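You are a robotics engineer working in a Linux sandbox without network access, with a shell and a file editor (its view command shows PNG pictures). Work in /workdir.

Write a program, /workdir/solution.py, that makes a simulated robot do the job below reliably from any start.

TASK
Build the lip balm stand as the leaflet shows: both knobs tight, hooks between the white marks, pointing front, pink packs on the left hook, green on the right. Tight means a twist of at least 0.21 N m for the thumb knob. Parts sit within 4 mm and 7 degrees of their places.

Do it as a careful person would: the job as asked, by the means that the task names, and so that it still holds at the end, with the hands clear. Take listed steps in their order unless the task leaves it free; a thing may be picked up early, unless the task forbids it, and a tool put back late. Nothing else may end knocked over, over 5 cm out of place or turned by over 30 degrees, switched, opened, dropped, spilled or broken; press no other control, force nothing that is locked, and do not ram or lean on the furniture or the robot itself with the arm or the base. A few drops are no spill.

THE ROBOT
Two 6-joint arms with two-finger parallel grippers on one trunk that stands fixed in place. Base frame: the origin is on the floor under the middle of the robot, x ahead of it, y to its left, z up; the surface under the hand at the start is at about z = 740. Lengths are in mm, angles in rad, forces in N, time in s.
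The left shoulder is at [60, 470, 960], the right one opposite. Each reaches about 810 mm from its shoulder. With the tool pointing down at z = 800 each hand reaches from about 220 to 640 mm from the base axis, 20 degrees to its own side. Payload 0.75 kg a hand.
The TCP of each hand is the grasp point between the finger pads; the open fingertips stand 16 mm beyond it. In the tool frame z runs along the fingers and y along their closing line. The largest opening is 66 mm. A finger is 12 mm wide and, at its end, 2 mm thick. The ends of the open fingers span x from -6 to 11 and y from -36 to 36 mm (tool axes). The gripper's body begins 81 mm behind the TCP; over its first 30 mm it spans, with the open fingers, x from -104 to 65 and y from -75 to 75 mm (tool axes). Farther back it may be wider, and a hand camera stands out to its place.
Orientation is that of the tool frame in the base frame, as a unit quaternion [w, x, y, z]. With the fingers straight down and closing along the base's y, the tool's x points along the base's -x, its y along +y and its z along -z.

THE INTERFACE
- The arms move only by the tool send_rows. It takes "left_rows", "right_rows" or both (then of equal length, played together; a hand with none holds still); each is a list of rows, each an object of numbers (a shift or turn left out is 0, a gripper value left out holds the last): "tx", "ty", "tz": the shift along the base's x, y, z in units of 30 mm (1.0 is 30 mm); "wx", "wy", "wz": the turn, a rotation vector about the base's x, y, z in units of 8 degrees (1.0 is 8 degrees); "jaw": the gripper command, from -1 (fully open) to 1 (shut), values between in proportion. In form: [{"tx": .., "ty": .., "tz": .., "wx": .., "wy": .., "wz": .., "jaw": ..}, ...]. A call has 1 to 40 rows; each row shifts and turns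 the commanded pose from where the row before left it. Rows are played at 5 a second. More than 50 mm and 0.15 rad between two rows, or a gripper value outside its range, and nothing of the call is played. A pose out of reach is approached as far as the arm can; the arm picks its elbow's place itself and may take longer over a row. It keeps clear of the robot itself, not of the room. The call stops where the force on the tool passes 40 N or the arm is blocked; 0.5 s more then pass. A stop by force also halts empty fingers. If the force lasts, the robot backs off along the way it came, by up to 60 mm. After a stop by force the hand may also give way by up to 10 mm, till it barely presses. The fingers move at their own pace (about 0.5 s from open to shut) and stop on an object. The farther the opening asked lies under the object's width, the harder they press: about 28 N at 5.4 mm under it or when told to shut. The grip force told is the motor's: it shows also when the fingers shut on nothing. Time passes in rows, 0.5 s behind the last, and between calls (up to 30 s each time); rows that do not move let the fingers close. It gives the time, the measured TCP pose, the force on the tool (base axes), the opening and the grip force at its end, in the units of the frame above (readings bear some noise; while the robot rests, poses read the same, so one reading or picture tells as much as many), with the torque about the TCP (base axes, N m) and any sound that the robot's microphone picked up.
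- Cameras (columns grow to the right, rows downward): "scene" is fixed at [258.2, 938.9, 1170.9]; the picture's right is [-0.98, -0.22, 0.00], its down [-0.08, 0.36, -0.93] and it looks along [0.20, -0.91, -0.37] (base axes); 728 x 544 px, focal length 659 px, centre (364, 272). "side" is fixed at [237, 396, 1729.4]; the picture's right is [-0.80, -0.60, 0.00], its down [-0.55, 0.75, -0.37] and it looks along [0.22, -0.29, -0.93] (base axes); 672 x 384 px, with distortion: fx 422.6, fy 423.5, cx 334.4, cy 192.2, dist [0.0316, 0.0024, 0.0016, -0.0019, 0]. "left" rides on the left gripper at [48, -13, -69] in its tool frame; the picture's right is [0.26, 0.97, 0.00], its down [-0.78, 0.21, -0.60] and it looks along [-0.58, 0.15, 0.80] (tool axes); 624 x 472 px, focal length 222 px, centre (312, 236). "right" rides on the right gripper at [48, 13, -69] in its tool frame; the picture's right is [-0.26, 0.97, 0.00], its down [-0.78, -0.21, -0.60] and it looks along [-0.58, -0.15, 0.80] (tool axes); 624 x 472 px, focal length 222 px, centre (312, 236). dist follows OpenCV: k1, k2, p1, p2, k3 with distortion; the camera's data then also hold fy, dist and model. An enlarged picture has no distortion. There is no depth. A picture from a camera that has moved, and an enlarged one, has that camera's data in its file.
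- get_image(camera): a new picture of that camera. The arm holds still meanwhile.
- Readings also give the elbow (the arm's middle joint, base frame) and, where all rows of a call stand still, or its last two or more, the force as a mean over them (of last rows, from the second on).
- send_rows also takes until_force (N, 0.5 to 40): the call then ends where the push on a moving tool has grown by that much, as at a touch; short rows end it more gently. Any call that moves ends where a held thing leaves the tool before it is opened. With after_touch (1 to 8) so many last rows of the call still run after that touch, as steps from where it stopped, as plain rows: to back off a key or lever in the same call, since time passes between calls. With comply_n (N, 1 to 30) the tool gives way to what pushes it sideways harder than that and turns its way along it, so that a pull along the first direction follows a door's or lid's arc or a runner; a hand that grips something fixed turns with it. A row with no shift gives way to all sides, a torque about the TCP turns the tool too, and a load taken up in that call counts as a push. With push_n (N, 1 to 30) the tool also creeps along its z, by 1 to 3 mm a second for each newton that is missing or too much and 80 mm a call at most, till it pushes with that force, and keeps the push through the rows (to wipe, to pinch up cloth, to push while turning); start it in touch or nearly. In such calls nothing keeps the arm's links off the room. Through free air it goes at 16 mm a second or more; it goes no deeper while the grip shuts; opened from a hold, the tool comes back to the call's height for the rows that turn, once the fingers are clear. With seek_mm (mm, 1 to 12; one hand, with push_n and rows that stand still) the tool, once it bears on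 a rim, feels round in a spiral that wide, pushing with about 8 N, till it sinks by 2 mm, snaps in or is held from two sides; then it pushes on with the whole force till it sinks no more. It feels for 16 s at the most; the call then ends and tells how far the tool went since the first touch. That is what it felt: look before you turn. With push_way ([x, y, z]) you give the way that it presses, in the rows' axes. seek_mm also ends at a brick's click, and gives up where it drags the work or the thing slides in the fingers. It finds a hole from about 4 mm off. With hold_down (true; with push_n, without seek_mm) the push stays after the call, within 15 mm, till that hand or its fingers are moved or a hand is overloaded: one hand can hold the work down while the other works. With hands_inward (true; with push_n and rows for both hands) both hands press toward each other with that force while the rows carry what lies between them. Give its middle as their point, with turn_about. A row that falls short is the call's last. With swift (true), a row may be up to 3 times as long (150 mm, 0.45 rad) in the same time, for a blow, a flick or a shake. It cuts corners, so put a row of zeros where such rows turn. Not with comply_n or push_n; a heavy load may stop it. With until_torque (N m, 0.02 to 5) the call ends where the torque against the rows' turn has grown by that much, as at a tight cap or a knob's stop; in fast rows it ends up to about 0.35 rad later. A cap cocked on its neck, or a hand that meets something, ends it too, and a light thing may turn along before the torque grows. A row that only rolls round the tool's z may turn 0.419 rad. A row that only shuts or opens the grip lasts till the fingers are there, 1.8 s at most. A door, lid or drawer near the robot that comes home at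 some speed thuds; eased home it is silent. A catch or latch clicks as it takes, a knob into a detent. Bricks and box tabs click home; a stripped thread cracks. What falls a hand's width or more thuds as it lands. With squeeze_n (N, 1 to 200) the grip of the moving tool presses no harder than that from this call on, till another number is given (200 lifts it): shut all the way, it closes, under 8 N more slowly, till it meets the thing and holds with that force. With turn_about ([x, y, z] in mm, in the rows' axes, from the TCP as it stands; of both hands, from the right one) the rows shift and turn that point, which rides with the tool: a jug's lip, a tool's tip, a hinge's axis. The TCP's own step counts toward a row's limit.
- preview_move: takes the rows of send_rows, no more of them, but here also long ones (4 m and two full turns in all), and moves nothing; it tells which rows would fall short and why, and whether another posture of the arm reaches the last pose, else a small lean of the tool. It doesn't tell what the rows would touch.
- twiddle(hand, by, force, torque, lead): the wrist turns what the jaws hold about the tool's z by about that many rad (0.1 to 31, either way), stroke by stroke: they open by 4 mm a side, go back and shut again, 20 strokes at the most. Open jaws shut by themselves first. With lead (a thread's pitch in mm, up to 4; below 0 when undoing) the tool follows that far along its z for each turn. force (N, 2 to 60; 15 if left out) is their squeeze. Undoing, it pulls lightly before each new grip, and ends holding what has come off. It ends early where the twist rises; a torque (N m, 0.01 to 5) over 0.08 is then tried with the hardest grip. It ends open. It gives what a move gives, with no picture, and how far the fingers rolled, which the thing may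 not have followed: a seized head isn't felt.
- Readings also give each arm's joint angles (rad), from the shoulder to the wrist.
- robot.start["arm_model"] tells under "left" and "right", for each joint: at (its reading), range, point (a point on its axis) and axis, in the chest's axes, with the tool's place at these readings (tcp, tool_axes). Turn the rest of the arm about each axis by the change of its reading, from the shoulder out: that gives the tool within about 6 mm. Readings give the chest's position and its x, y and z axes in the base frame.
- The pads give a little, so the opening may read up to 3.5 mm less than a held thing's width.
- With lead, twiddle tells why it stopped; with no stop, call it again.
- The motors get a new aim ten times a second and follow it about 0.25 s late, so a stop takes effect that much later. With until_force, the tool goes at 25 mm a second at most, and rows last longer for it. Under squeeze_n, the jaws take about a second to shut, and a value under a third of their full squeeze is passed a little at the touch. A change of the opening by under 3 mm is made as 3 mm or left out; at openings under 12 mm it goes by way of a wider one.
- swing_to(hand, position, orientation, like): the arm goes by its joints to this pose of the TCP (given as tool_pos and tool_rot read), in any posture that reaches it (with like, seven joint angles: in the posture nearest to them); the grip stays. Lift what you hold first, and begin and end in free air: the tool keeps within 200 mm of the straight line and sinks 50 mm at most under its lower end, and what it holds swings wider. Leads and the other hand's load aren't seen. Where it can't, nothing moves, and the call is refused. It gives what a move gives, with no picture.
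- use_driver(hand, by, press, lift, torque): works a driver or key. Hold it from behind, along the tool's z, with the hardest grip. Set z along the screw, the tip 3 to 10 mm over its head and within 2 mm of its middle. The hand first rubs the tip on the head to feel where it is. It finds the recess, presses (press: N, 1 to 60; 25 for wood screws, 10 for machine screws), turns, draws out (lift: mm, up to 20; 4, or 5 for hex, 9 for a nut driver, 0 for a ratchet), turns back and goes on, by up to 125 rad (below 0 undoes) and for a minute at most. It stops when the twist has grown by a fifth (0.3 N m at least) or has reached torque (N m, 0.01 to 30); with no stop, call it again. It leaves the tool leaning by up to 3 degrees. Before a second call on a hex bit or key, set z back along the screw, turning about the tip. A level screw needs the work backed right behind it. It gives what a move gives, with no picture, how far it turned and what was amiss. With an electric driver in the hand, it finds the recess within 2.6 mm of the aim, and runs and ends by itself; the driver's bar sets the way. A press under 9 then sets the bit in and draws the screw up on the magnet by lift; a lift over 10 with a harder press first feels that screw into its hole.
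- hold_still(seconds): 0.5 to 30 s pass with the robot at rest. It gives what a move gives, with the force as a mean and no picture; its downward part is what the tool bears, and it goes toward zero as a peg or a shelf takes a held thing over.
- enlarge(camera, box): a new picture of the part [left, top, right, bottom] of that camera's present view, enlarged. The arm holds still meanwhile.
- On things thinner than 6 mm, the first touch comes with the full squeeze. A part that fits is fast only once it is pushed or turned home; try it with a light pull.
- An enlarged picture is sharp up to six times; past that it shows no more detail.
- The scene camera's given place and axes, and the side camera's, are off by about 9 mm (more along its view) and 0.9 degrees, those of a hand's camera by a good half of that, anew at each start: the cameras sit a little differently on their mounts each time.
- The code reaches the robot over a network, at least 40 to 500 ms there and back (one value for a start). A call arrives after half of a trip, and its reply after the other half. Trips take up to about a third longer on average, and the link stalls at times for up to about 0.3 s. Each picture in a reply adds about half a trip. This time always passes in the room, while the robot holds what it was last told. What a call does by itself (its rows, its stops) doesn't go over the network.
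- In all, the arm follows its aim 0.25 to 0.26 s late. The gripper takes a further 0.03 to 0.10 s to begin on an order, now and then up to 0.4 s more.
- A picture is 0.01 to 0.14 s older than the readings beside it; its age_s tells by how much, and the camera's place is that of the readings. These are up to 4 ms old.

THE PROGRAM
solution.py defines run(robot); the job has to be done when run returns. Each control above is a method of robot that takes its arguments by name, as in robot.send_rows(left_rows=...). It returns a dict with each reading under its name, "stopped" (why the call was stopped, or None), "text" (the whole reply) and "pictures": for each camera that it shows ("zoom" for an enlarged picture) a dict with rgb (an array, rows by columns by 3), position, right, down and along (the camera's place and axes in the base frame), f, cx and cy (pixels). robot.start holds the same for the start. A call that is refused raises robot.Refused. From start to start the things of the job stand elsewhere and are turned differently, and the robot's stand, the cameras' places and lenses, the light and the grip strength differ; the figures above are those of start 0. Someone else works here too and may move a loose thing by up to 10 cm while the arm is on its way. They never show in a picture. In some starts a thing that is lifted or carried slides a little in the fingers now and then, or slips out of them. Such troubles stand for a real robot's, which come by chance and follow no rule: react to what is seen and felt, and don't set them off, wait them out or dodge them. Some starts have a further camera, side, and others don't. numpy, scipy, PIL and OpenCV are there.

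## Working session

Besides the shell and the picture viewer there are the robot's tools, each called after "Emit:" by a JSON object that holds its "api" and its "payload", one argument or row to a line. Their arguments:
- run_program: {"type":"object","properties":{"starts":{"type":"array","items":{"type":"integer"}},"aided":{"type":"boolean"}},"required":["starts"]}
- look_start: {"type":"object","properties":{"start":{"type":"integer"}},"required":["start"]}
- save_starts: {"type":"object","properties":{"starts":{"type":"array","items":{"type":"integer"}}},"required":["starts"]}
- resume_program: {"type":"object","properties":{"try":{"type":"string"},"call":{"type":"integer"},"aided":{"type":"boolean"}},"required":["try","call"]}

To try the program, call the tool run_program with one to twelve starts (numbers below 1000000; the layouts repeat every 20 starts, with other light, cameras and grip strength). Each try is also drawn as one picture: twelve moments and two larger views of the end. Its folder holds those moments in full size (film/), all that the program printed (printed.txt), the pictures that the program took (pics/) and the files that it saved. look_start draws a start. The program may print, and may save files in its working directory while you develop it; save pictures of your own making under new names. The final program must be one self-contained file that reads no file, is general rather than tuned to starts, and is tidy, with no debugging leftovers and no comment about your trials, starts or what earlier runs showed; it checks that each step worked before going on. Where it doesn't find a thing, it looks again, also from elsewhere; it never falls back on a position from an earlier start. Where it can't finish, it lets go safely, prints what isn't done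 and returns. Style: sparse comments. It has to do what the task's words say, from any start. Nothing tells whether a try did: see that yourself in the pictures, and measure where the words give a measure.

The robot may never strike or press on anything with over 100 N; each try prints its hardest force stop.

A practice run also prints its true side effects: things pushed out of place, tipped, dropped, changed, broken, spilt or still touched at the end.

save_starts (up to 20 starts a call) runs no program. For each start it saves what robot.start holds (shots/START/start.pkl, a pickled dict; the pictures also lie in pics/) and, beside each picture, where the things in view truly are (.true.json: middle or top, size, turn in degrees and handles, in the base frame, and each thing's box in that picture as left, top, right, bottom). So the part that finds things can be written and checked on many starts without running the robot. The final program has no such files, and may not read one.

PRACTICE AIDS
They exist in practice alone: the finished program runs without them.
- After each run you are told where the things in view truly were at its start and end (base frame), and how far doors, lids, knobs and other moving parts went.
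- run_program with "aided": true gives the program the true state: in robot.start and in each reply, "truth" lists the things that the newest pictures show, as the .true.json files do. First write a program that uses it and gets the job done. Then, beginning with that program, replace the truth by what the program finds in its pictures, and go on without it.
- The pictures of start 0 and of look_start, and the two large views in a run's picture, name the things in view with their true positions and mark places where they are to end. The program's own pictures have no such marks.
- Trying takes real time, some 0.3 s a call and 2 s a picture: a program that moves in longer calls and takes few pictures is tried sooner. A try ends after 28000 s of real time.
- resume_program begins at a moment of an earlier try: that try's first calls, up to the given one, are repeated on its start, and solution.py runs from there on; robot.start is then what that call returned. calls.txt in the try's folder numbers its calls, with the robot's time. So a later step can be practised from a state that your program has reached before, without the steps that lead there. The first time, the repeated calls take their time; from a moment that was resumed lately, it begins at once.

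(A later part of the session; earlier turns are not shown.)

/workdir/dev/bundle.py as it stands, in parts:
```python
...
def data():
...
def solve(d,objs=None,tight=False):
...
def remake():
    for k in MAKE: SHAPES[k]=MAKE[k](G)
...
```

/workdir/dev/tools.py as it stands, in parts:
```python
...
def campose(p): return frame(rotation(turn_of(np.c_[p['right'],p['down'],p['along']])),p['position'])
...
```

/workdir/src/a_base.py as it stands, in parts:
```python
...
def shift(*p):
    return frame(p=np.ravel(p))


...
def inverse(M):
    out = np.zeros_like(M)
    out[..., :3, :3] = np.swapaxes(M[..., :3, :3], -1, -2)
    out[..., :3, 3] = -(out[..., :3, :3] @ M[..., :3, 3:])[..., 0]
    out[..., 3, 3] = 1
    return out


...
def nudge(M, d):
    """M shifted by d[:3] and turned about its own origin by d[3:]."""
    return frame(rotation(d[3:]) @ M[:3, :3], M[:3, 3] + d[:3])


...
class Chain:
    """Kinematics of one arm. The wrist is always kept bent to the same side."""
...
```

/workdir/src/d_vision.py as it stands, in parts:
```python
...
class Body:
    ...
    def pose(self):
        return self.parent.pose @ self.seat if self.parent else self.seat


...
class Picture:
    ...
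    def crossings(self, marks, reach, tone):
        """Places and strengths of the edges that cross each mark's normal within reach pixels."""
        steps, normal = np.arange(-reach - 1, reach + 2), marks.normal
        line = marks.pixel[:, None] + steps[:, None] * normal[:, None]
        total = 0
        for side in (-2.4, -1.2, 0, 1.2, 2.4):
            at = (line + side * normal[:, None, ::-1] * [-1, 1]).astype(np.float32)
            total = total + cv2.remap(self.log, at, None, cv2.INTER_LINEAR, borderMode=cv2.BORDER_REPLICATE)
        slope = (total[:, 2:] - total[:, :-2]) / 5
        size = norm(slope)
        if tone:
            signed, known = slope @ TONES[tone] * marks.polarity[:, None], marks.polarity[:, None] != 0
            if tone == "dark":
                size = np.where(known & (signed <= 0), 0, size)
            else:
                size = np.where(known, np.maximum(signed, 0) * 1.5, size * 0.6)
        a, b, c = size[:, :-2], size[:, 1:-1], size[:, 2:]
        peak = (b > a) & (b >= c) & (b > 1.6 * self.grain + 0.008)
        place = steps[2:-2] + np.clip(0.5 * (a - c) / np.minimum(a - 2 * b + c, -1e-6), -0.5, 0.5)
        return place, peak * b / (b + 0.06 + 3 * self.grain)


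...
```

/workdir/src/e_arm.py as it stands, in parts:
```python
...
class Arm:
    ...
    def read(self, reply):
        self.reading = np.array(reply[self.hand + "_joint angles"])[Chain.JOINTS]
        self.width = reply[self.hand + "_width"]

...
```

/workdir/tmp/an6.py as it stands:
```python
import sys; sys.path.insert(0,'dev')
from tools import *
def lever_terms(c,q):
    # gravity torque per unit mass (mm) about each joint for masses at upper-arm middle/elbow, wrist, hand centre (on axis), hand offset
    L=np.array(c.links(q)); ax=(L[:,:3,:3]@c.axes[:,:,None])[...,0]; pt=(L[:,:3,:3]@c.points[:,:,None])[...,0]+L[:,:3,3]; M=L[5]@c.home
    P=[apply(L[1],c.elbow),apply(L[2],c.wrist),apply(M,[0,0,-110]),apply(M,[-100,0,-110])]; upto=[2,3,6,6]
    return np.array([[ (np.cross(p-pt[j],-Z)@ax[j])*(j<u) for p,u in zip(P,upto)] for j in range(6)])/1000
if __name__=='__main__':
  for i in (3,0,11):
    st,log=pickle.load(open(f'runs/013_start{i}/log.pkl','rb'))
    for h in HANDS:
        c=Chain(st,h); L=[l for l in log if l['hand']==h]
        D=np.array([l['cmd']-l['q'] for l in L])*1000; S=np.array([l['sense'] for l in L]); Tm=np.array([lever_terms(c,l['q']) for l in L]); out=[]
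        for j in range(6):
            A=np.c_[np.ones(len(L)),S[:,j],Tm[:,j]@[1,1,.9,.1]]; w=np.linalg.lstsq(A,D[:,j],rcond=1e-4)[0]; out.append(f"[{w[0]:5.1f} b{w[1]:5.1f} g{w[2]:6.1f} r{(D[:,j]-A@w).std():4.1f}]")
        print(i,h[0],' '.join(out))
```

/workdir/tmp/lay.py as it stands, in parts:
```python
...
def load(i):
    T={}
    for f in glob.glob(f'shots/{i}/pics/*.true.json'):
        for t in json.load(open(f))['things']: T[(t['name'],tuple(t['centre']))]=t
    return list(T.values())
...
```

View /workdir/tmp/a.png

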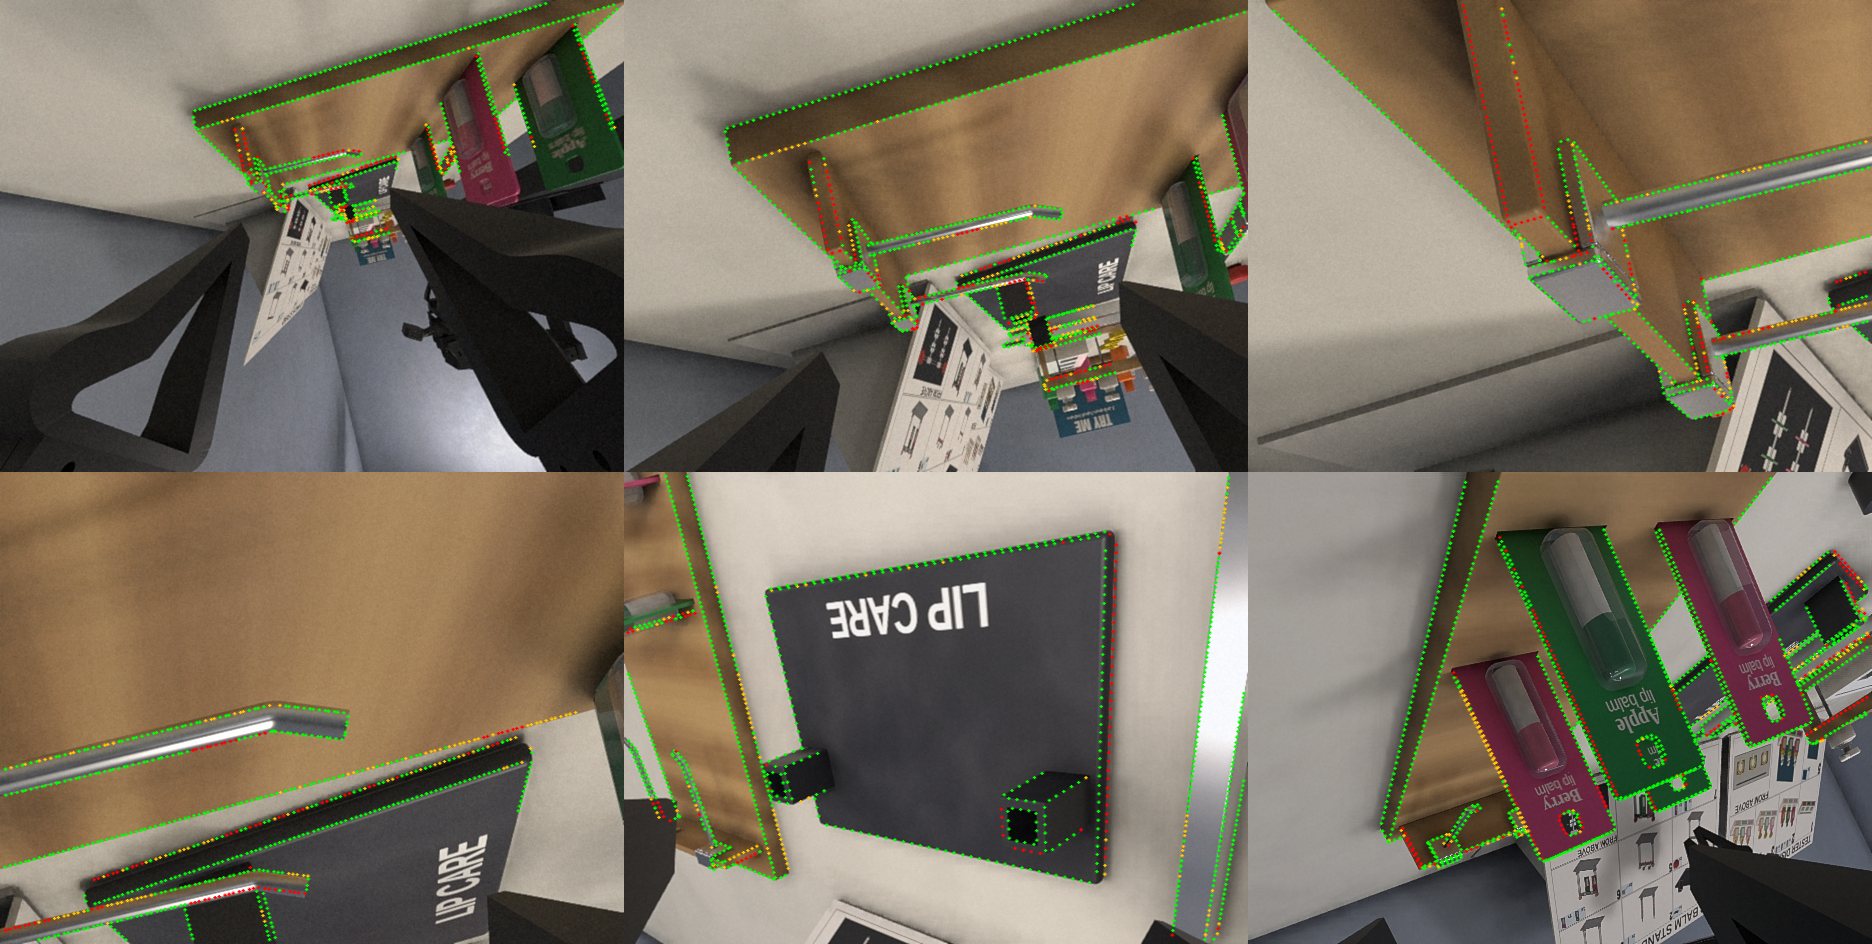

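```bash
cd /workdir/dev; cat > ../tmp/an9.py <<'E'
import sys; sys.path.insert(0,'/workdir/dev')
from bundle import *
D=data(); remake()
for k in (0,2,20,60,100,130,170):
    m,cam=solve(D[k])
    for mk in m.marks:
        if mk.body.kind!='foot': continue
        ok=(mk.hits>.7)&(mk.polarity>0)&(mk.edge<12); s=np.arange(-5,5.1,1)
        at=((mk.pixel+mk.normal*mk.miss[:,None])[ok][:,None]+s[:,None]*mk.normal[ok][:,None]).astype(np.float32)
        if ok.sum()<20: continue
        v=np.median(cv2.remap(mk.picture.rgb.astype(np.float32).mean(2),at,None,cv2.INTER_CUBIC),0); np.set_printoptions(precision=0); print(k,D[k]['run'],D[k]['hand'][0],round(mk.picture.f),v); break
E
python3 ../tmp/an9.py
```

```text
0 18 l 222 [ 54.  53.  54.  52.  42.  81. 159. 153. 148. 148. 149.]
2 18 l 222 [ 52.  52.  53.  52.  41.  82. 169. 157. 152. 154. 154.]
20 3 l 626 [ 63.  61.  58.  54.  52.  94. 165. 182. 178. 177. 179.]
60 3 r 598 [ 63.  64.  63.  61.  66. 104. 159. 184. 185. 182. 183.]
100 0 r 455 [ 39.  34.  41.  47.  40.  78. 138. 141. 143. 145. 143.]
```

```bash
cd /workdir; python3 - <<'E'
s=open('src/d_vision.py').read()
s=s.replace("""        return place, peak * b""","""        # The logarithm draws an edge toward its dark side.
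        place = place + (0.5 * (slope ** 3).sum(2) / ((slope ** 2).sum(2) + 1e-6))[:, 1:-1]
        return place, peak * b""")
open('src/d_vision.py','w').write(s)
E
cd dev; export OMP_NUM_THREADS=1; python3 bundle.py 4
cat > ../tmp/cams.py <<'E'
import sys; sys.path.insert(0,'/workdir/dev')
from bundle import *
D=[d for d in data() if 'q' in d]; remake()
def f(k):
    m,cam=solve(D[k],tight=False)
    if m is None: return None
    B=m.belief; return dict(run=D[k]['run'],hand=D[k]['hand'],q=D[k]['q'],sense=D[k]['sense'],C=cam.pose,P=B.P[:6,:6],C0=campose(D[k]['pics'][0]),quality=m.quality)
with Pool(2) as p: R=[r for r in p.map(f,range(len(D))) if r]
pickle.dump(R,open('/workdir/tmp/cams.pkl','wb')); print(len(R),np.median([np.sqrt(np.diag(r['P'])) for r in R],0)*[1,1,1,1000,1000,1000])
E
python3 ../tmp/cams.py
```

```text
0.7663564603052648
0.7635073202090398
0.7857338645535425
0.7693213338330573
al2=104.69(-0.90±0.12) at=10.95(+0.03±0.06) au=19.30(-0.20±0.08) aw2=20.76(+0.14±0.10) bR=10.36(+0.08±0.01) bhole=4.45(+0.07±0.02) bt=2.95(-0.02±0.01) bx=97.95(-0.03±0.04) bz0=0.33(-0.08±0.07) bz1=19.93(-0.04±0.04) cr=3.01(-0.08±0.08) ct=0.90(-0.02±0.01) fr=4.02(+0.20±0.07) ft=10.44(+0.09±0.03) hR=2.12(-0.01±0.01) hb=5.88(-0.02±0.03) hl=78.12(-0.15±0.17) hlow=20.16(+0.07±0.06) hlowb=13.81(-0.18±0.35) hpl=2.91(+0.07±0.04) hs=2.23(+0.08±0.17) htop=1.23(-0.10±0.03) hty=89.77(-0.06±0.10) htz=7.36(+0.21±0.18) hz=11.66(+0.12±0.06) kR=14.80(+0.06±0.03) kR2=10.37(-0.19±0.09) kr=2.50(+0.16±0.13) kt=15.87(-0.04±0.04) kz=3.08(-0.07±0.10) m1=27.04(+0.04±0.03) m2=57.06(-0.00±0.03) mw=1.29(-0.10±0.01) oh=6.27(+0.07±0.03) orr=3.54(+0.05±0.08) ow=6.12(-0.01±0.02) oz=102.16(+0.16±0.04) pR=3.72(-0.01±0.02) pl=191.04(-0.27±0.05) pr=1.42(-0.11±0.03) rt=2.99(-0.03±0.03) rw=69.65(+0.03±0.04) ry=120.02(-0.03±0.05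) si=8.17(+0.04±0.01) so=12.64(-0.03±0.01) sr=1.48(-0.08±0.04) sx=98.11(-0.02±0.02) sy=30.10(+0.04±0.02)
190 [0.76 0.68 0.3  1.35 1.33 2.44]
```

```bash
cd /workdir; cat > tmp/an10.py <<'E'
import sys; sys.path.insert(0,'/workdir/dev'); sys.path.insert(0,'/workdir/tmp')
from tools import *
from an6 import lever_terms
from scipy.optimize import least_squares
R=pickle.load(open('tmp/cams.pkl','rb')); np.set_printoptions(precision=1)
def go(terms,show=False):
  tot=[]
  for i in (3,0,11):
    st=pickle.load(open(f'runs/013_start{i}/log.pkl','rb'))[0] if (i,) not in ST else ST[(i,)]; ST[(i,)]=st
    for h in HANDS:
        c=Chain(st,h); L=[r for r in R if r['run']==i and r['hand']==h and r['quality']>.6]
        if len(L)<20: continue
        Xm=inverse(c.pose(np.array(st[h+'_joint angles'])[Chain.JOINTS]))@campose(st['pictures'][h])
        Q=np.array([l['q'] for l in L]); S=np.array([l['sense'] for l in L]); tau=np.array([lever_terms(c,q) for q in Q])@[.55,.55,.85,.08]*9.81
        F={'off':np.ones_like(Q),'tau':tau,'sgn':np.tanh(tau/[1,.3,.3,.03,.03,.01]),'dir':S,'lin':Q-Q.mean(0),'sin':np.sin(Q),'cos':np.cos(Q)}
        js=[t for t in terms if t in F]
        def res(p):
            d=sum(F[t]*p[12+6*k:18+6*k] for k,t in enumerate(js))/1000; M=c.pose(Q+d)@nudge(Xm,p[:6]*[1,1,1,.001,.001,.001])
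            if 'base' in terms: M=shift(c.shoulder)@nudge(np.eye(4),p[6:12]*[1,1,1,.001,.001,.001])@shift(-c.shoulder)@M
            return np.r_[np.array([gap(a,l['C']) for a,l in zip(M,L)]).ravel()*np.tile([1,1,1,300,300,300],len(L)),p/40]
        r=least_squares(res,np.zeros(12+6*len(js)),loss='soft_l1',f_scale=2); e=r.fun[:6*len(L)].reshape(-1,6)*[1,1,1,3.33,3.33,3.33]; tot.append(np.median(np.abs(e),0)*1.48)
        if show: print(i,h[0],len(L),tot[-1],'mount',r.x[:6],'base',r.x[6:12],'\n    ',*[f'{t} {r.x[12+6*k:18+6*k]}' for k,t in enumerate(js)])
  print(terms,np.mean(tot,0))
ST={}
if __name__=='__main__':
    for t in (['off'],['off','base'],['off','tau'],['off','sgn'],['off','dir'],['off','lin'],['off','sin','cos'],['off','tau','sgn'],['off','tau','sgn','dir'],['off','tau','sgn','lin'],['off','tau','sgn','base']): go(t)
    go(['off','tau','sgn'],True)
E
OMP_NUM_THREADS=1 python3 tmp/an10.py
```

```text
['off'] [1.4 1.4 0.9 3.1 4.6 4.9]
['off', 'base'] [0.7 0.7 0.6 1.9 1.9 2.3]
['off', 'tau'] [1.2 1.4 0.9 3.3 4.8 5.1]
['off', 'sgn'] [1.4 1.3 0.9 2.8 4.7 4.7]
['off', 'dir'] [1.3 1.4 0.9 3.1 4.4 4.7]
['off', 'lin'] [1.1 1.2 0.8 3.2 3.7 4.5]
['off', 'sin', 'cos'] [1.1 1.2 0.7 3.2 3.6 4.4]
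['off', 'tau', 'sgn'] [1.3 1.3 0.8 2.9 4.4 5.2]
['off', 'tau', 'sgn', 'dir'] [1.3 1.3 0.8 3.  4.3 4.8]
['off', 'tau', 'sgn', 'lin'] [1.1 1.2 0.7 3.  3.8 4.4]
['off', 'tau', 'sgn', 'base'] [0.7 0.6 0.6 1.7 1.7 2.3]
3 l 36 [0.9 1.2 0.9 2.9 2.9 2.8] mount [-6.6 -0.7  8.1 -0.1 -4.6  0.6] base [-0.  0. -0. -0.  0.  0.] 
     off [ 0.3  8.5 -3.5 -9.3 14.  -0.2] tau [-0.  -1.2 -0.8 -6.2  3.4 -8.1] sgn [ 0.   8.5 -3.6  0.7  0.7  0.3]
3 r 36 [1.2 1.2 0.7 2.2 2.  2.3] mount [  2.5   0.4  -2.2 -10.7 -10.2  12.8] base [ 0.  0.  0. -0.  0.  0.] 
     off [-10.   -3.6   4.4  30.1 -13.1  12.8] tau [-0.   0.2  0.   1.3 -4.5 17.9] sgn [ 0.  -3.6  4.4 -0.9  0.4 -1.3]
0 r 35 [2.2 2.2 1.2 3.5 9.  9.3] mount [ 6.3 -3.9  0.7  5.6 -7.  -1.2] base [ 0.  0.  0. -0. -0. -0.] 
     off [-24.2  13.4 -11.6  39.7  49.2  -2.4] tau [-0.  -1.6  0.3 -7.8  4.4 -3.2] sgn [  0.   13.4 -11.6   2.8  -1.2  -0.3]
11 l 36 [0.9 0.8 0.7 1.8 2.3 2.4] mount [ -0.4  -3.3   0.3  -0.5   0.6 -25.9] base [ 0. -0. -0.  0.  0.  0.] 
     off [ 12.6  -0.2   1.4 -30.   -0.9  26. ] tau [ -0.    0.3  -1.7   1.4   2.7 -11. ] sgn [ 0.  -0.2  1.3  0.5  0.6  0.7]
11 r 33 [1.  1.2 0.8 4.3 6.  9.3] mount [-3.7 -0.1  0.9 -0.3  7.6 11.3] base [-0.  0.  0.  0.  0. -0.] 
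     off [-22.4   1.7  -3.   47.   29.   11.6] tau [-0.  -0.3 -0.4 -0.7 -0.3  6.6] sgn [ 0.   1.7 -3.  -0.7 -1.5  0. ]
['off', 'tau', 'sgn'] [1.3 1.3 0.8 2.9 4.4 5.2]
```

```bash
cd /workdir; ls; ls src dev tmp runs; wc -l src/*.py; cat src/a_base.py
```

```text
dev
pics
runs
shots
solution.py
src
start0
tmp
dev:
G.json
__pycache__
arm.py
bundle.py
fit.py
geo.py
kin.py
models.py
shape.py
tools.py

runs:
002_start18
003_start0
004_start10
005_start0
006_start0
006_start1
007_start18
008_start18
009_start18
010_start18
011_start18
012_start3
013_start0
013_start11
013_start3
014_start0

src:
__pycache__
a_base.py
b_shape.py
c_parts.py
d_vision.py
e_arm.py

tmp:
a.png
an1.py
an10.py
an2.py
an3.py
an4.py
an5.py
an6.py
an7.py
an8.py
an9.py
b.png
c.png
cams.pkl
cams.py
g.py
lay.py
log.pkl
m_left_0.png
m_left_10.png
m_right_0.png
m_right_10.png
m_scene_0.png
m_scene_10.png
m_side_0.png
m_side_10.png
mont.py
ov.py
rect.py
sum.py
t1.py
  176 src/a_base.py
  130 src/b_shape.py
  123 src/c_parts.py
  262 src/d_vision.py
  207 src/e_arm.py
  898 total
"""Builds the lip balm stand: posts, cross bar, knobs, hooks and packs, in the leaflet's order.

One Kalman filter holds the arms' errors, the cameras' mounts and the parts' poses, and is fed by
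matching the parts' edges in the pictures. One hand works while the other one watches.
Lengths are in mm and angles in rad; a pose is a 4 x 4 matrix in the base frame.
"""
import itertools

import cv2
import numpy as np
from scipy.spatial import ConvexHull

TABLE = 740.0
X, Y, Z = np.eye(3)
HANDS = ("left", "right")
DEG = np.pi / 180


class Trouble(Exception):
    """A step went wrong and has to be taken up afresh."""


# ---------------------------------------------------------------- geometry

def unit(v):
    v = np.asarray(v, float)
    return v / (np.linalg.norm(v, axis=-1, keepdims=True) + 1e-12)


def norm(v):
    return np.linalg.norm(v, axis=-1)


def skew(v):
    return np.array([[0, -v[2], v[1]], [v[2], 0, -v[0]], [-v[1], v[0], 0]])


def rotation(v):
    return cv2.Rodrigues(np.asarray(v, float))[0]


def turn_of(R):
    v = np.array([R[2, 1] - R[1, 2], R[0, 2] - R[2, 0], R[1, 0] - R[0, 1]]) / 2
    return v if R.trace() > 2.9999 else cv2.Rodrigues(np.ascontiguousarray(R))[0][:, 0]


def frame(R=np.eye(3), p=(0, 0, 0)):
    M = np.eye(4)
    M[:3, :3], M[:3, 3] = R, p
    return M


def shift(*p):
    return frame(p=np.ravel(p))


def spin(v, about=(0, 0, 0)):
    R = rotation(v)
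    return frame(R, about - R @ about)


def inverse(M):
    out = np.zeros_like(M)
    out[..., :3, :3] = np.swapaxes(M[..., :3, :3], -1, -2)
    out[..., :3, 3] = -(out[..., :3, :3] @ M[..., :3, 3:])[..., 0]
    out[..., 3, 3] = 1
    return out


def apply(M, P):
    P = np.asarray(P, float)
    return P @ np.swapaxes(M[..., :3, :3], -1, -2) + (M[..., None, :3, 3] if P.ndim > 1 else M[..., :3, 3])


def nudge(M, d):
    """M shifted by d[:3] and turned about its own origin by d[3:]."""
    return frame(rotation(d[3:]) @ M[:3, :3], M[:3, 3] + d[:3])


def gap(A, B):
    """The nudge that takes A to B."""
    return np.r_[B[:3, 3] - A[:3, 3], turn_of(B[:3, :3] @ A[:3, :3].T)]


def lever(r):
    """Carries a nudge over to a point that lies r further on."""
    A = np.eye(6)
    A[:3, 3:] = -skew(r)
    return A


def facing(z, y, p=(0, 0, 0)):
    z = unit(z)
    y = unit(y - z * (z @ y))
    return frame(np.c_[np.cross(y, z), y, z], p)


def between(A, B, step, turn=0.1):
    """Poses along the straight way from A to B, A left out."""
    d = gap(A, B)
    n = int(max(norm(d[:3]) / step, norm(d[3:]) / turn)) + 1
    return [nudge(A, d * k / n) for k in range(1, n + 1)]


def wrap(a):
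    return (a + np.pi) % (2 * np.pi) - np.pi


class Chain:
    """Kinematics of one arm. The wrist is always kept bent to the same side."""
    JOINTS = [0, 1, 3, 4, 5, 6]

    def __init__(self, start, hand):
        model = start["arm_model"][hand]
        chest = frame(np.array(start["chest axes"]).T, start["chest position"])
        self.at = np.array(model["at"])[self.JOINTS]
        self.points = apply(chest, np.array(model["point"])[self.JOINTS])
        self.axes = unit(np.array(model["axis"])[self.JOINTS] @ chest[:3, :3].T)
        self.home = chest @ frame(rotation(turn_of(np.array(model["tool_axes"]).T)), model["tcp"])
        self.low, self.high = (np.array(model["range"])[self.JOINTS] + [0.06, -0.06]).T
        self.low[2], self.low[4] = 0.3, 0.25
        self.shoulder, self.elbow, self.wrist = self.points[[1, 2, 4]]
        self.offset = apply(inverse(self.home), self.wrist)
        self.upper, self.fore = norm(self.elbow - self.shoulder), norm(self.wrist - self.elbow)
        self.skews = [skew(a) for a in self.axes]

    def links(self, Q, count=6):
        """How each link has moved from the model's own posture."""
        Q = np.asarray(Q, float)
        out = []
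        for i, K in enumerate(self.skews[:count]):
            a = (Q[..., i] - self.at[i])[..., None, None]
            M = np.zeros(Q.shape[:-1] + (4, 4))
            M[..., :3, :3] = np.eye(3) + np.sin(a) * K + (1 - np.cos(a)) * (K @ K)
            M[..., :3, 3] = self.points[i] - M[..., :3, :3] @ self.points[i]
            M[..., 3, 3] = 1
            out.append(out[-1] @ M if out else M)
        return out

    def pose(self, Q):
        return self.links(Q)[5] @ self.home

    def jacobian(self, q):
        L = np.array(self.links(q))
        M = L[5] @ self.home
        axes = (L[:, :3, :3] @ self.axes[:, :, None])[..., 0]
        points = (L[:, :3, :3] @ self.points[:, :, None])[..., 0] + L[:, :3, 3]
        return M, np.vstack([np.cross(axes, M[:3, 3] - points).T, axes.T])

    def _planar(self, wrist):
        d = wrist - self.shoulder
        r, a, b = norm(d), self.upper, self.fore
        lift = np.arcsin(d[..., 2] / r) + np.arccos(np.clip((a * a + r * r - b * b) / (2 * a * r), -1, 1))
        bend = np.arccos(np.clip((r * r - a * a - b * b) / (2 * a * b), -1, 1))
        return np.stack([np.arctan2(d[..., 1], d[..., 0]), -lift, bend], -1)

    def solve(self, M):
        """Joint angles for poses; they may lie outside the limits."""
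        M = np.asarray(M)
        side = unit(np.cross(Z, self.wrist - self.shoulder))
        signs = np.sign([self.axes[0] @ Z, self.axes[1] @ side, self.axes[2] @ side])
        Q = np.zeros(M.shape[:-2] + (6,))
        Q[..., :3] = self.at[:3] + signs * (self._planar(apply(M, self.offset)) - self._planar(self.wrist))
        roll, pitch = self.axes[3], self.axes[4]
        basis, bent = np.c_[roll, pitch, np.cross(roll, pitch)], rotation(pitch * self.at[4])
        R = inverse(self.links(Q, 3)[2])[..., :3, :3] @ M[..., :3, :3] @ self.home[:3, :3].T @ bent
        R = basis.T @ R @ basis
        sense = np.sign(self.axes[5] @ bent @ roll)
        Q[..., 3] = wrap(self.at[3] + np.arctan2(R[..., 1, 0], -R[..., 2, 0]))
        Q[..., 4] = np.arccos(np.clip(R[..., 0, 0], -1, 1))
        Q[..., 5] = wrap(self.at[5] + sense * np.arctan2(R[..., 0, 1], R[..., 0, 2]))
        return Q

    def slack(self, Q):
        """The least distance of any joint from its limit."""
        return np.minimum(Q - self.low, self.high - Q).min(-1)
```

```bash
cd /workdir; cat src/b_shape.py; cat src/c_parts.py; cat dev/G.json
```

```text
from a_base import *

# ---------------------------------------------------------------- outlines

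CREASE, ROUND, PRINT = 0, 1, 2


class Shape:
    """A rigid thing: edges to match, convex solids that hide them and blocks to keep clear of."""

    def __init__(self, tone=None):
        self.tone, self.edges, self.solids, self.blocks, self.groups = tone, [], [], [], 0

    def edge(self, a, b, n1, n2, kind=CREASE, bevel=0.0, weight=1.0, polarity=1, join=False):
        """A crease lies between faces n1 and n2; a printed line lies on n1 with n2 pointing outward."""
        self.groups += not join
        self.edges.append(np.r_[a, b, n1, n2, kind, bevel, weight, polarity, self.groups])

    def loop(self, points, normal, rim=True, bevel=0.0, weight=1.0, polarity=1):
        """A closed outline, anticlockwise about normal."""
        points, normal = np.asarray(points, float), np.asarray(normal, float)
        for i, (a, b) in enumerate(zip(points, np.roll(points, -1, 0))):
            out = unit(np.cross(b - a, normal))
            inset = bevel * (out + normal)
            join = norm(b - a) < 6 and i % max(1, len(points) // 6) > 0
            self.edge(a - inset, b - inset, normal, out, CREASE if rim else PRINT, bevel, weight, polarity, join)

    def hull(self, points):
        self.solids.append(np.unique(ConvexHull(np.asarray(points, float)).equations.round(4), axis=0))

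    def block(self, low, high, pose=np.eye(4)):
        low, high = np.array(low, float), np.array(high, float)
        self.blocks.append((pose @ shift((low + high) / 2), (high - low) / 2))

    def box(self, low, high, bevel=0.0, skip=(), weight=1.0, base=1.0, block=True):
        """skip names the faces (1, 2, 3 for x, y, z, with sign) whose edges don't show."""
        low, high, eye = np.array(low, float), np.array(high, float), np.eye(3)
        for k, si, sj in itertools.product(range(3), (-1, 1), (-1, 1)):
            i, j = (k + 1) % 3, (k + 2) % 3
            faces = (si * (i + 1), sj * (j + 1))
            if weight and not set(faces) & set(skip):
                a, b = low + bevel, high - bevel
                a[i] = b[i] = b[i] if si > 0 else a[i]
                a[j] = b[j] = b[j] if sj > 0 else a[j]
                self.edge(a, b, si * eye[i], sj * eye[j], CREASE, bevel, weight * (base if -3 in faces else 1))
        self.solids.append(np.r_[np.c_[eye, bevel / 2 - high], np.c_[-eye, low + bevel / 2]])
        if block:
            self.block(low, high)

    def rod(self, a, b, radius, ends=(1, 1), bevel=0.0, weight=1.0, sides=24):
        a, b = np.array(a, float), np.array(b, float)
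        pose = facing(b - a, Y if abs(unit(b - a)[0]) > 0.9 else X, a)
        axis, length = pose[:3, 2], norm(b - a)
        for side in (-1, 1):
            self.edge(a + bevel * axis, b - bevel * axis, 0 * X, side * X, ROUND, radius, weight)
        for end, z, sense in zip(ends, (0, length), (-1, 1)):
            if end:
                rim = apply(pose, circle(radius, sides) + z * Z)[::sense]
                self.loop(rim, sense * axis, True, bevel, weight * end)
        normals = unit(circle(1, 12)) @ pose[:3, :3].T
        caps = [np.r_[axis, bevel / 2 - axis @ b], np.r_[-axis, bevel / 2 + axis @ a]]
        self.solids.append(np.r_[np.c_[normals, bevel * 0.4 - radius * 0.95 - normals @ a], caps])
        self.block([-radius, -radius, 0], [radius, radius, length], pose)

    def finish(self):
        self.edges = np.reshape(self.edges, (-1, 17))
        balls = []
        for pose, half in self.blocks:
            r = max(half.min() * 1.15, 2.5)
            steps = [np.linspace(r - h, h - r, int(h / max(0.8 * r, 6)) + 2) if h > 1.3 * r else [0] for h in half]
            balls += [np.r_[apply(pose, p), r] for p in itertools.product(*steps)]
        self.balls = np.array(balls)
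        self.corners = np.concatenate([apply(pose, CUBE * half) for pose, half in self.blocks])
        self.middle = (self.corners.min(0) + self.corners.max(0)) / 2
        return self

    def lines(self, eye):
        """The edges as seen from eye: their ends, outward directions, visibility and polarity."""
        E = self.edges
        a, b, n1, n2, kind, bevel = E[:, 0:3], E[:, 3:6], E[:, 6:9], E[:, 9:12], E[:, 12], E[:, 13:14]
        along, view = unit(b - a), eye - (a + b) / 2
        view -= along * (view * along).sum(1)[:, None]
        distance = norm(view)[:, None] + 1e-9
        view /= distance
        f1, f2 = (n1 * view).sum(1), (n2 * view).sum(1)
        curved, printed = kind == ROUND, kind == PRINT
        out = np.cross(along, view)
        sense = (out * np.where(printed[:, None], n2, n1 + n2)).sum(1)
        out *= np.where(curved, n2[:, 0], np.where(sense >= 0, 1, -1))[:, None]
        outline = curved | ((f1 > 0) != (f2 > 0)) & ~printed
        visible = curved | np.where(printed, f1 > 0.1, (f1 > 0) | (f2 > 0))
        offset = bevel * np.where(outline[:, None], out + view * bevel / distance, unit(n1 + n2))
        return a + offset, b + offset, out, visible, E[:, 15] * (outline | printed)


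CUBE = np.array(list(itertools.product((-1, 1), repeat=3)), float)


def circle(radius, sides=24):
    a = np.arange(sides) * 2 * np.pi / sides
    return radius * (1 + (np.pi / sides) ** 2 / 3) * np.c_[np.cos(a), np.sin(a), 0 * a]


def oblong(x, y, corner=0.0):
    """A rectangle of these half sizes with rounded corners."""
    points = []
    for k, (sx, sy) in enumerate([(1, 1), (-1, 1), (-1, -1), (1, -1)]):
        for a in np.linspace(k, k + 1, 4 if corner else 1) * np.pi / 2:
            points.append([sx * (x - corner) + corner * np.cos(a), sy * (y - corner) + corner * np.sin(a), 0])
    return np.array(points)


def carried(solids, M):
    back = inverse(M)
    return [planes @ back for planes in solids]


def hidden(points, eye, solids, margin=0.0):
    """Which points can't be seen from eye for the solids."""
    if not len(solids) or not len(points):
        return np.zeros(len(points), bool)
    planes = np.concatenate(solids)
    starts = np.cumsum([0] + [len(s) for s in solids[:-1]])
    rays = eye - points
    slope = rays @ planes[:, :3].T
    slope[np.abs(slope) < 1e-9] = 1e-9
    t = (margin - points @ planes[:, :3].T - planes[:, 3]) / slope
    enter = np.maximum.reduceat(np.where(slope < 0, t, 0), starts, 1)
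    leave = np.minimum.reduceat(np.where(slope > 0, t, 1), starts, 1)
    return ((np.minimum(leave, 1) - np.maximum(enter, 0)).max(1) * norm(rays)) > 0.6
from b_shape import *

G = dict(fl=116, fw=75, ft=8, fr=1., sx=98.5, sy=37, so=12.5, si=8.6, sh=48, sr=.6,
         bx=98.5, bR=10, bh=20, bhole=4.6, bt=3, bz0=0, bz1=20, m1=25, m2=55, mw=1.2,
         pw=8, pl=190, pt=224, pR=4, pr=.6,
         kR=15.8, kh=21, kz=6, kr=1., kR2=11,
         kl=150, kw=75, kt=16, ry=125, rw=65, rt=3, rh=56,
         hw=12, hf=5, hb=5, htop=2, hlow=20, hz=9, hR=2.5, hl=84, hty=93, htz=4.5, hpl=1.5, hlowb=12, hs=0,
         cw=26, ch=115, ct=1, cr=3, oz=101, ow=5.5, oh=5.5, orr=3,
         al=115, aw=32, at=10, ah=90, au=10, ae=12, aw2=25, al2=115,
         f0=6, f1=-6, f2=20, f3=-24, f4=1.5, f5=17, f6=2.8, f7=17, f8=2.8, f9=0.)


def foot_shape(g=G):
    s = Shape("dark")
    s.box([-g['fl'], -g['fw'], 0], [g['fl'], g['fw'], g['ft']], g['fr'], base=0.3)
    for x in (-g['sx'], g['sx']):
        s.box([x - g['so'], g['sy'] - g['so'], g['ft']], [x + g['so'], g['sy'] + g['so'], g['sh']], g['sr'], skip=(-3,))
        s.loop(oblong(g['si'], g['si']) + [x, g['sy'], g['sh']], Z, rim=False)
    return s.finish()


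def bar_shape(g=G):
    s = Shape("dark")
    L = g['bx'] - g['bR'] + .5
    s.box([-L, -g['bt'], g['bz0']], [L, g['bt'], g['bz1']], .5, skip=(1, -1))
    for x in (-g['bx'], g['bx']):
        s.rod([x, 0, 0], [x, 0, g['bh']], g['bR'])
        s.loop(circle(g['bhole'], 16) + [x, 0, g['bh']], Z, rim=False)
        s.loop(circle(g['bhole'], 16)[::-1] + [x, 0, 0], -Z, rim=False)
    for mark, side in itertools.product((g['m1'], g['m2'], -g['m1'], -g['m2']), (-1, 1)):
        x = mark + side * g['mw']
        s.edge([x, .6 - g['bt'], g['bz1']], [x, g['bt'] - .6, g['bz1']], Z, side * X, PRINT, polarity=-1)
        for y in (-1, 1):
            s.edge([x, y * g['bt'], g['bz0'] + 1], [x, y * g['bt'], g['bz1'] - 1], y * Y, side * X, PRINT, polarity=-1)
    return s.finish()


def post_shape(g=G):
    s = Shape()
    w = g['pw']
    s.box([-w, -w, 0], [w, w, g['pl']], g['pr'])
    s.rod([0, 0, g['pl']], [0, 0, g['pt']], g['pR'], (0, 1), .5, sides=12)
    return s.finish()


def knob_shape(g=G):
    s = Shape("red")
    s.rod([0, 0, g['kz']], [0, 0, g['kh']], g['kR'], bevel=g['kr'])
    s.rod([0, 0, 0], [0, 0, g['kz']], g['kR2'], (1, 0), weight=.5)
    return s.finish()


def block_shape(g=G):
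    s = Shape("wood")
    s.box([-g['kw'], -g['kl'], 0], [g['kw'], g['kl'], g['kt']], 1, base=.3)
    s.box([-g['rw'], g['ry'] - g['rt'], g['kt']], [g['rw'], g['ry'] + g['rt'], g['rh']], .8, skip=(-3,), weight=.5)
    return s.finish()


def rack_shape(g=G):
    s = Shape("wood")
    s.box([-g['al'], -g['aw'], 0], [g['al'], g['aw'], g['at']], 1, base=.3, block=False)
    s.box([-g['al2'], -g['aw2'], g['ah'] - g['au']], [g['al2'], g['aw2'], g['ah']], 1, block=False)
    s.block([-115, -32, 0], [115, 32, 90])
    for x in (-75, 0, 75):
        s.box([x - 16, -16, 90], [x + 16, 16, 133], weight=0)
        s.box([x - 7, -29, 118], [x + 7, -16, 133], weight=0)
    return s.finish()


def hook_shape(g=G):
    s = Shape()
    w = g['hw']
    s.box([-w, -g['hf'], 0], [w, g['hb'], g['htop']], .5)
    s.box([-w, -g['hf'], -g['hlow']], [w, -g['hf'] + g['hpl'], 0], .4, skip=(3,))
    s.box([-w, g['hb'] - g['hpl'], -g['hlowb']], [w, g['hb'], 0], .4, skip=(3,))
    knee = [0, -g['hl'], -g['hz'] + g['hs']]
    s.rod([0, -g['hf'], -g['hz']], knee, g['hR'], (0, 0), sides=12)
    s.rod(knee, [0, -g['hty'], -g['hz'] + g['htz']], g['hR'], (0, 1), sides=12)
    return s.finish()


def pack_shape(tone, g=G):
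    s = Shape(tone)
    upright = spin(X * np.pi / 2)
    card = apply(upright, oblong(g['cw'], g['ch'] / 2, g['cr'])) + g['ch'] / 2 * Z
    hole = apply(upright, oblong(g['ow'], g['oh'], g['orr'])) + g['oz'] * Z
    for y in (-1, 1):
        s.loop(card[::-y] + y * g['ct'] * Y, y * Y)
        s.loop(hole[::y] + y * g['ct'] * Y, y * Y)
    t = g['ct'] * .9
    for x0, x1, z0, z1 in [(-25, 25, 1, 94.5), (-25, 25, 107.5, 114.5), (-25, -6.5, 80, 114), (6.5, 25, 80, 114)]:
        s.box([x0, -t, z0], [x1, t, z1], weight=0, block=False)
    s.block([-26, -1, 0], [26, 1, 115])
    s.box([-12, -9.5, 15], [12, 9.5, 75], weight=0)
    return s.finish()


def finger_shape(side, g=G):
    """One finger with its tip's inner edge at y = 0."""
    s = Shape("dark")
    P = np.array([[g['f0'], 0, 16], [g['f1'], 0, 16], [g['f1'], g['f4'], 16], [g['f0'], g['f4'], 16],
                  [g['f2'], g['f6'], -35], [g['f3'], g['f8'], -35], [g['f3'], g['f7'], -35], [g['f2'], g['f5'], -35]]) * [1, side, 1]
    P[:4, 2] += g['f9']
    ring = [-side * Y, -X, side * Y, X]
    for i in range(4):
        j = (i + 1) % 4
        ring[i] = unit(np.cross(P[j] - P[i], P[i + 4] - P[i]))
        ring[i] *= np.sign(ring[i] @ (P[i] - P.mean(0)))
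    for i in range(4):
        s.edge(P[i], P[(i + 1) % 4], Z, ring[i])
        s.edge(P[i], P[i] + .8 * (P[i + 4] - P[i]), ring[i - 1], ring[i])
    s.hull(P)
    s.hull(np.r_[P[4:], [[x, y * side, z] for x, z in [(31, -43), (31, -56), (-28, -55), (-22, -78), (24, -78)] for y in (3, 26)]])
    s.block([-6, -1, -35], [6, 1, 16])
    return s.finish()


MAKE = dict(foot=foot_shape, bar=bar_shape, post=post_shape, knob=knob_shape, block=block_shape, hook=hook_shape, rack=rack_shape,
            pink=lambda g=G: pack_shape("pink", g), green=lambda g=G: pack_shape("green", g),
            fingera=lambda g=G: finger_shape(-1, g), fingerb=lambda g=G: finger_shape(1, g))
SHAPES = {name: make() for name, make in MAKE.items()}
{"fl": 116, "fw": 75, "ft": 10.439, "fr": 4.023, "sx": 98.115, "sy": 30.097, "so": 12.645, "si": 8.172, "sh": 48, "sr": 1.475, "bx": 97.953, "bR": 10.356, "bh": 20, "bhole": 4.453, "bt": 2.946, "bz0": 0.332, "bz1": 19.93, "m1": 27.04, "m2": 57.06, "mw": 1.289, "pw": 8, "pl": 191.041, "pt": 224, "pR": 3.718, "pr": 1.423, "kR": 14.8, "kh": 21, "kz": 3.077, "kr": 2.497, "kR2": 10.368, "kl": 150, "kw": 75, "kt": 15.871, "ry": 120.02, "rw": 69.654, "rt": 2.988, "rh": 56, "hw": 12, "hf": 6, "hb": 5.882, "htop": 1.233, "hlow": 20.162, "hz": 11.665, "hR": 2.115, "hl": 78.124, "hty": 89.768, "htz": 7.356, "hpl": 2.907, "hlowb": 13.807, "hs": 2.228, "cw": 26, "ch": 115, "ct": 0.897, "cr": 3.006, "oz": 102.158, "ow": 6.123, "oh": 6.269, "orr": 3.541, "al": 115, "aw": 32, "at": 10.95, "ah": 90, "au": 19.3, "ae": 12, "aw2": 20.762, "al2": 104.691, "f0": 6, "f1": -6, "f2": 20, "f3": -24, "f4": 1.5, "f5": 17, "f6": 2.8, "f7": 17, "f8": 2.8, "f9": 0.0}
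```

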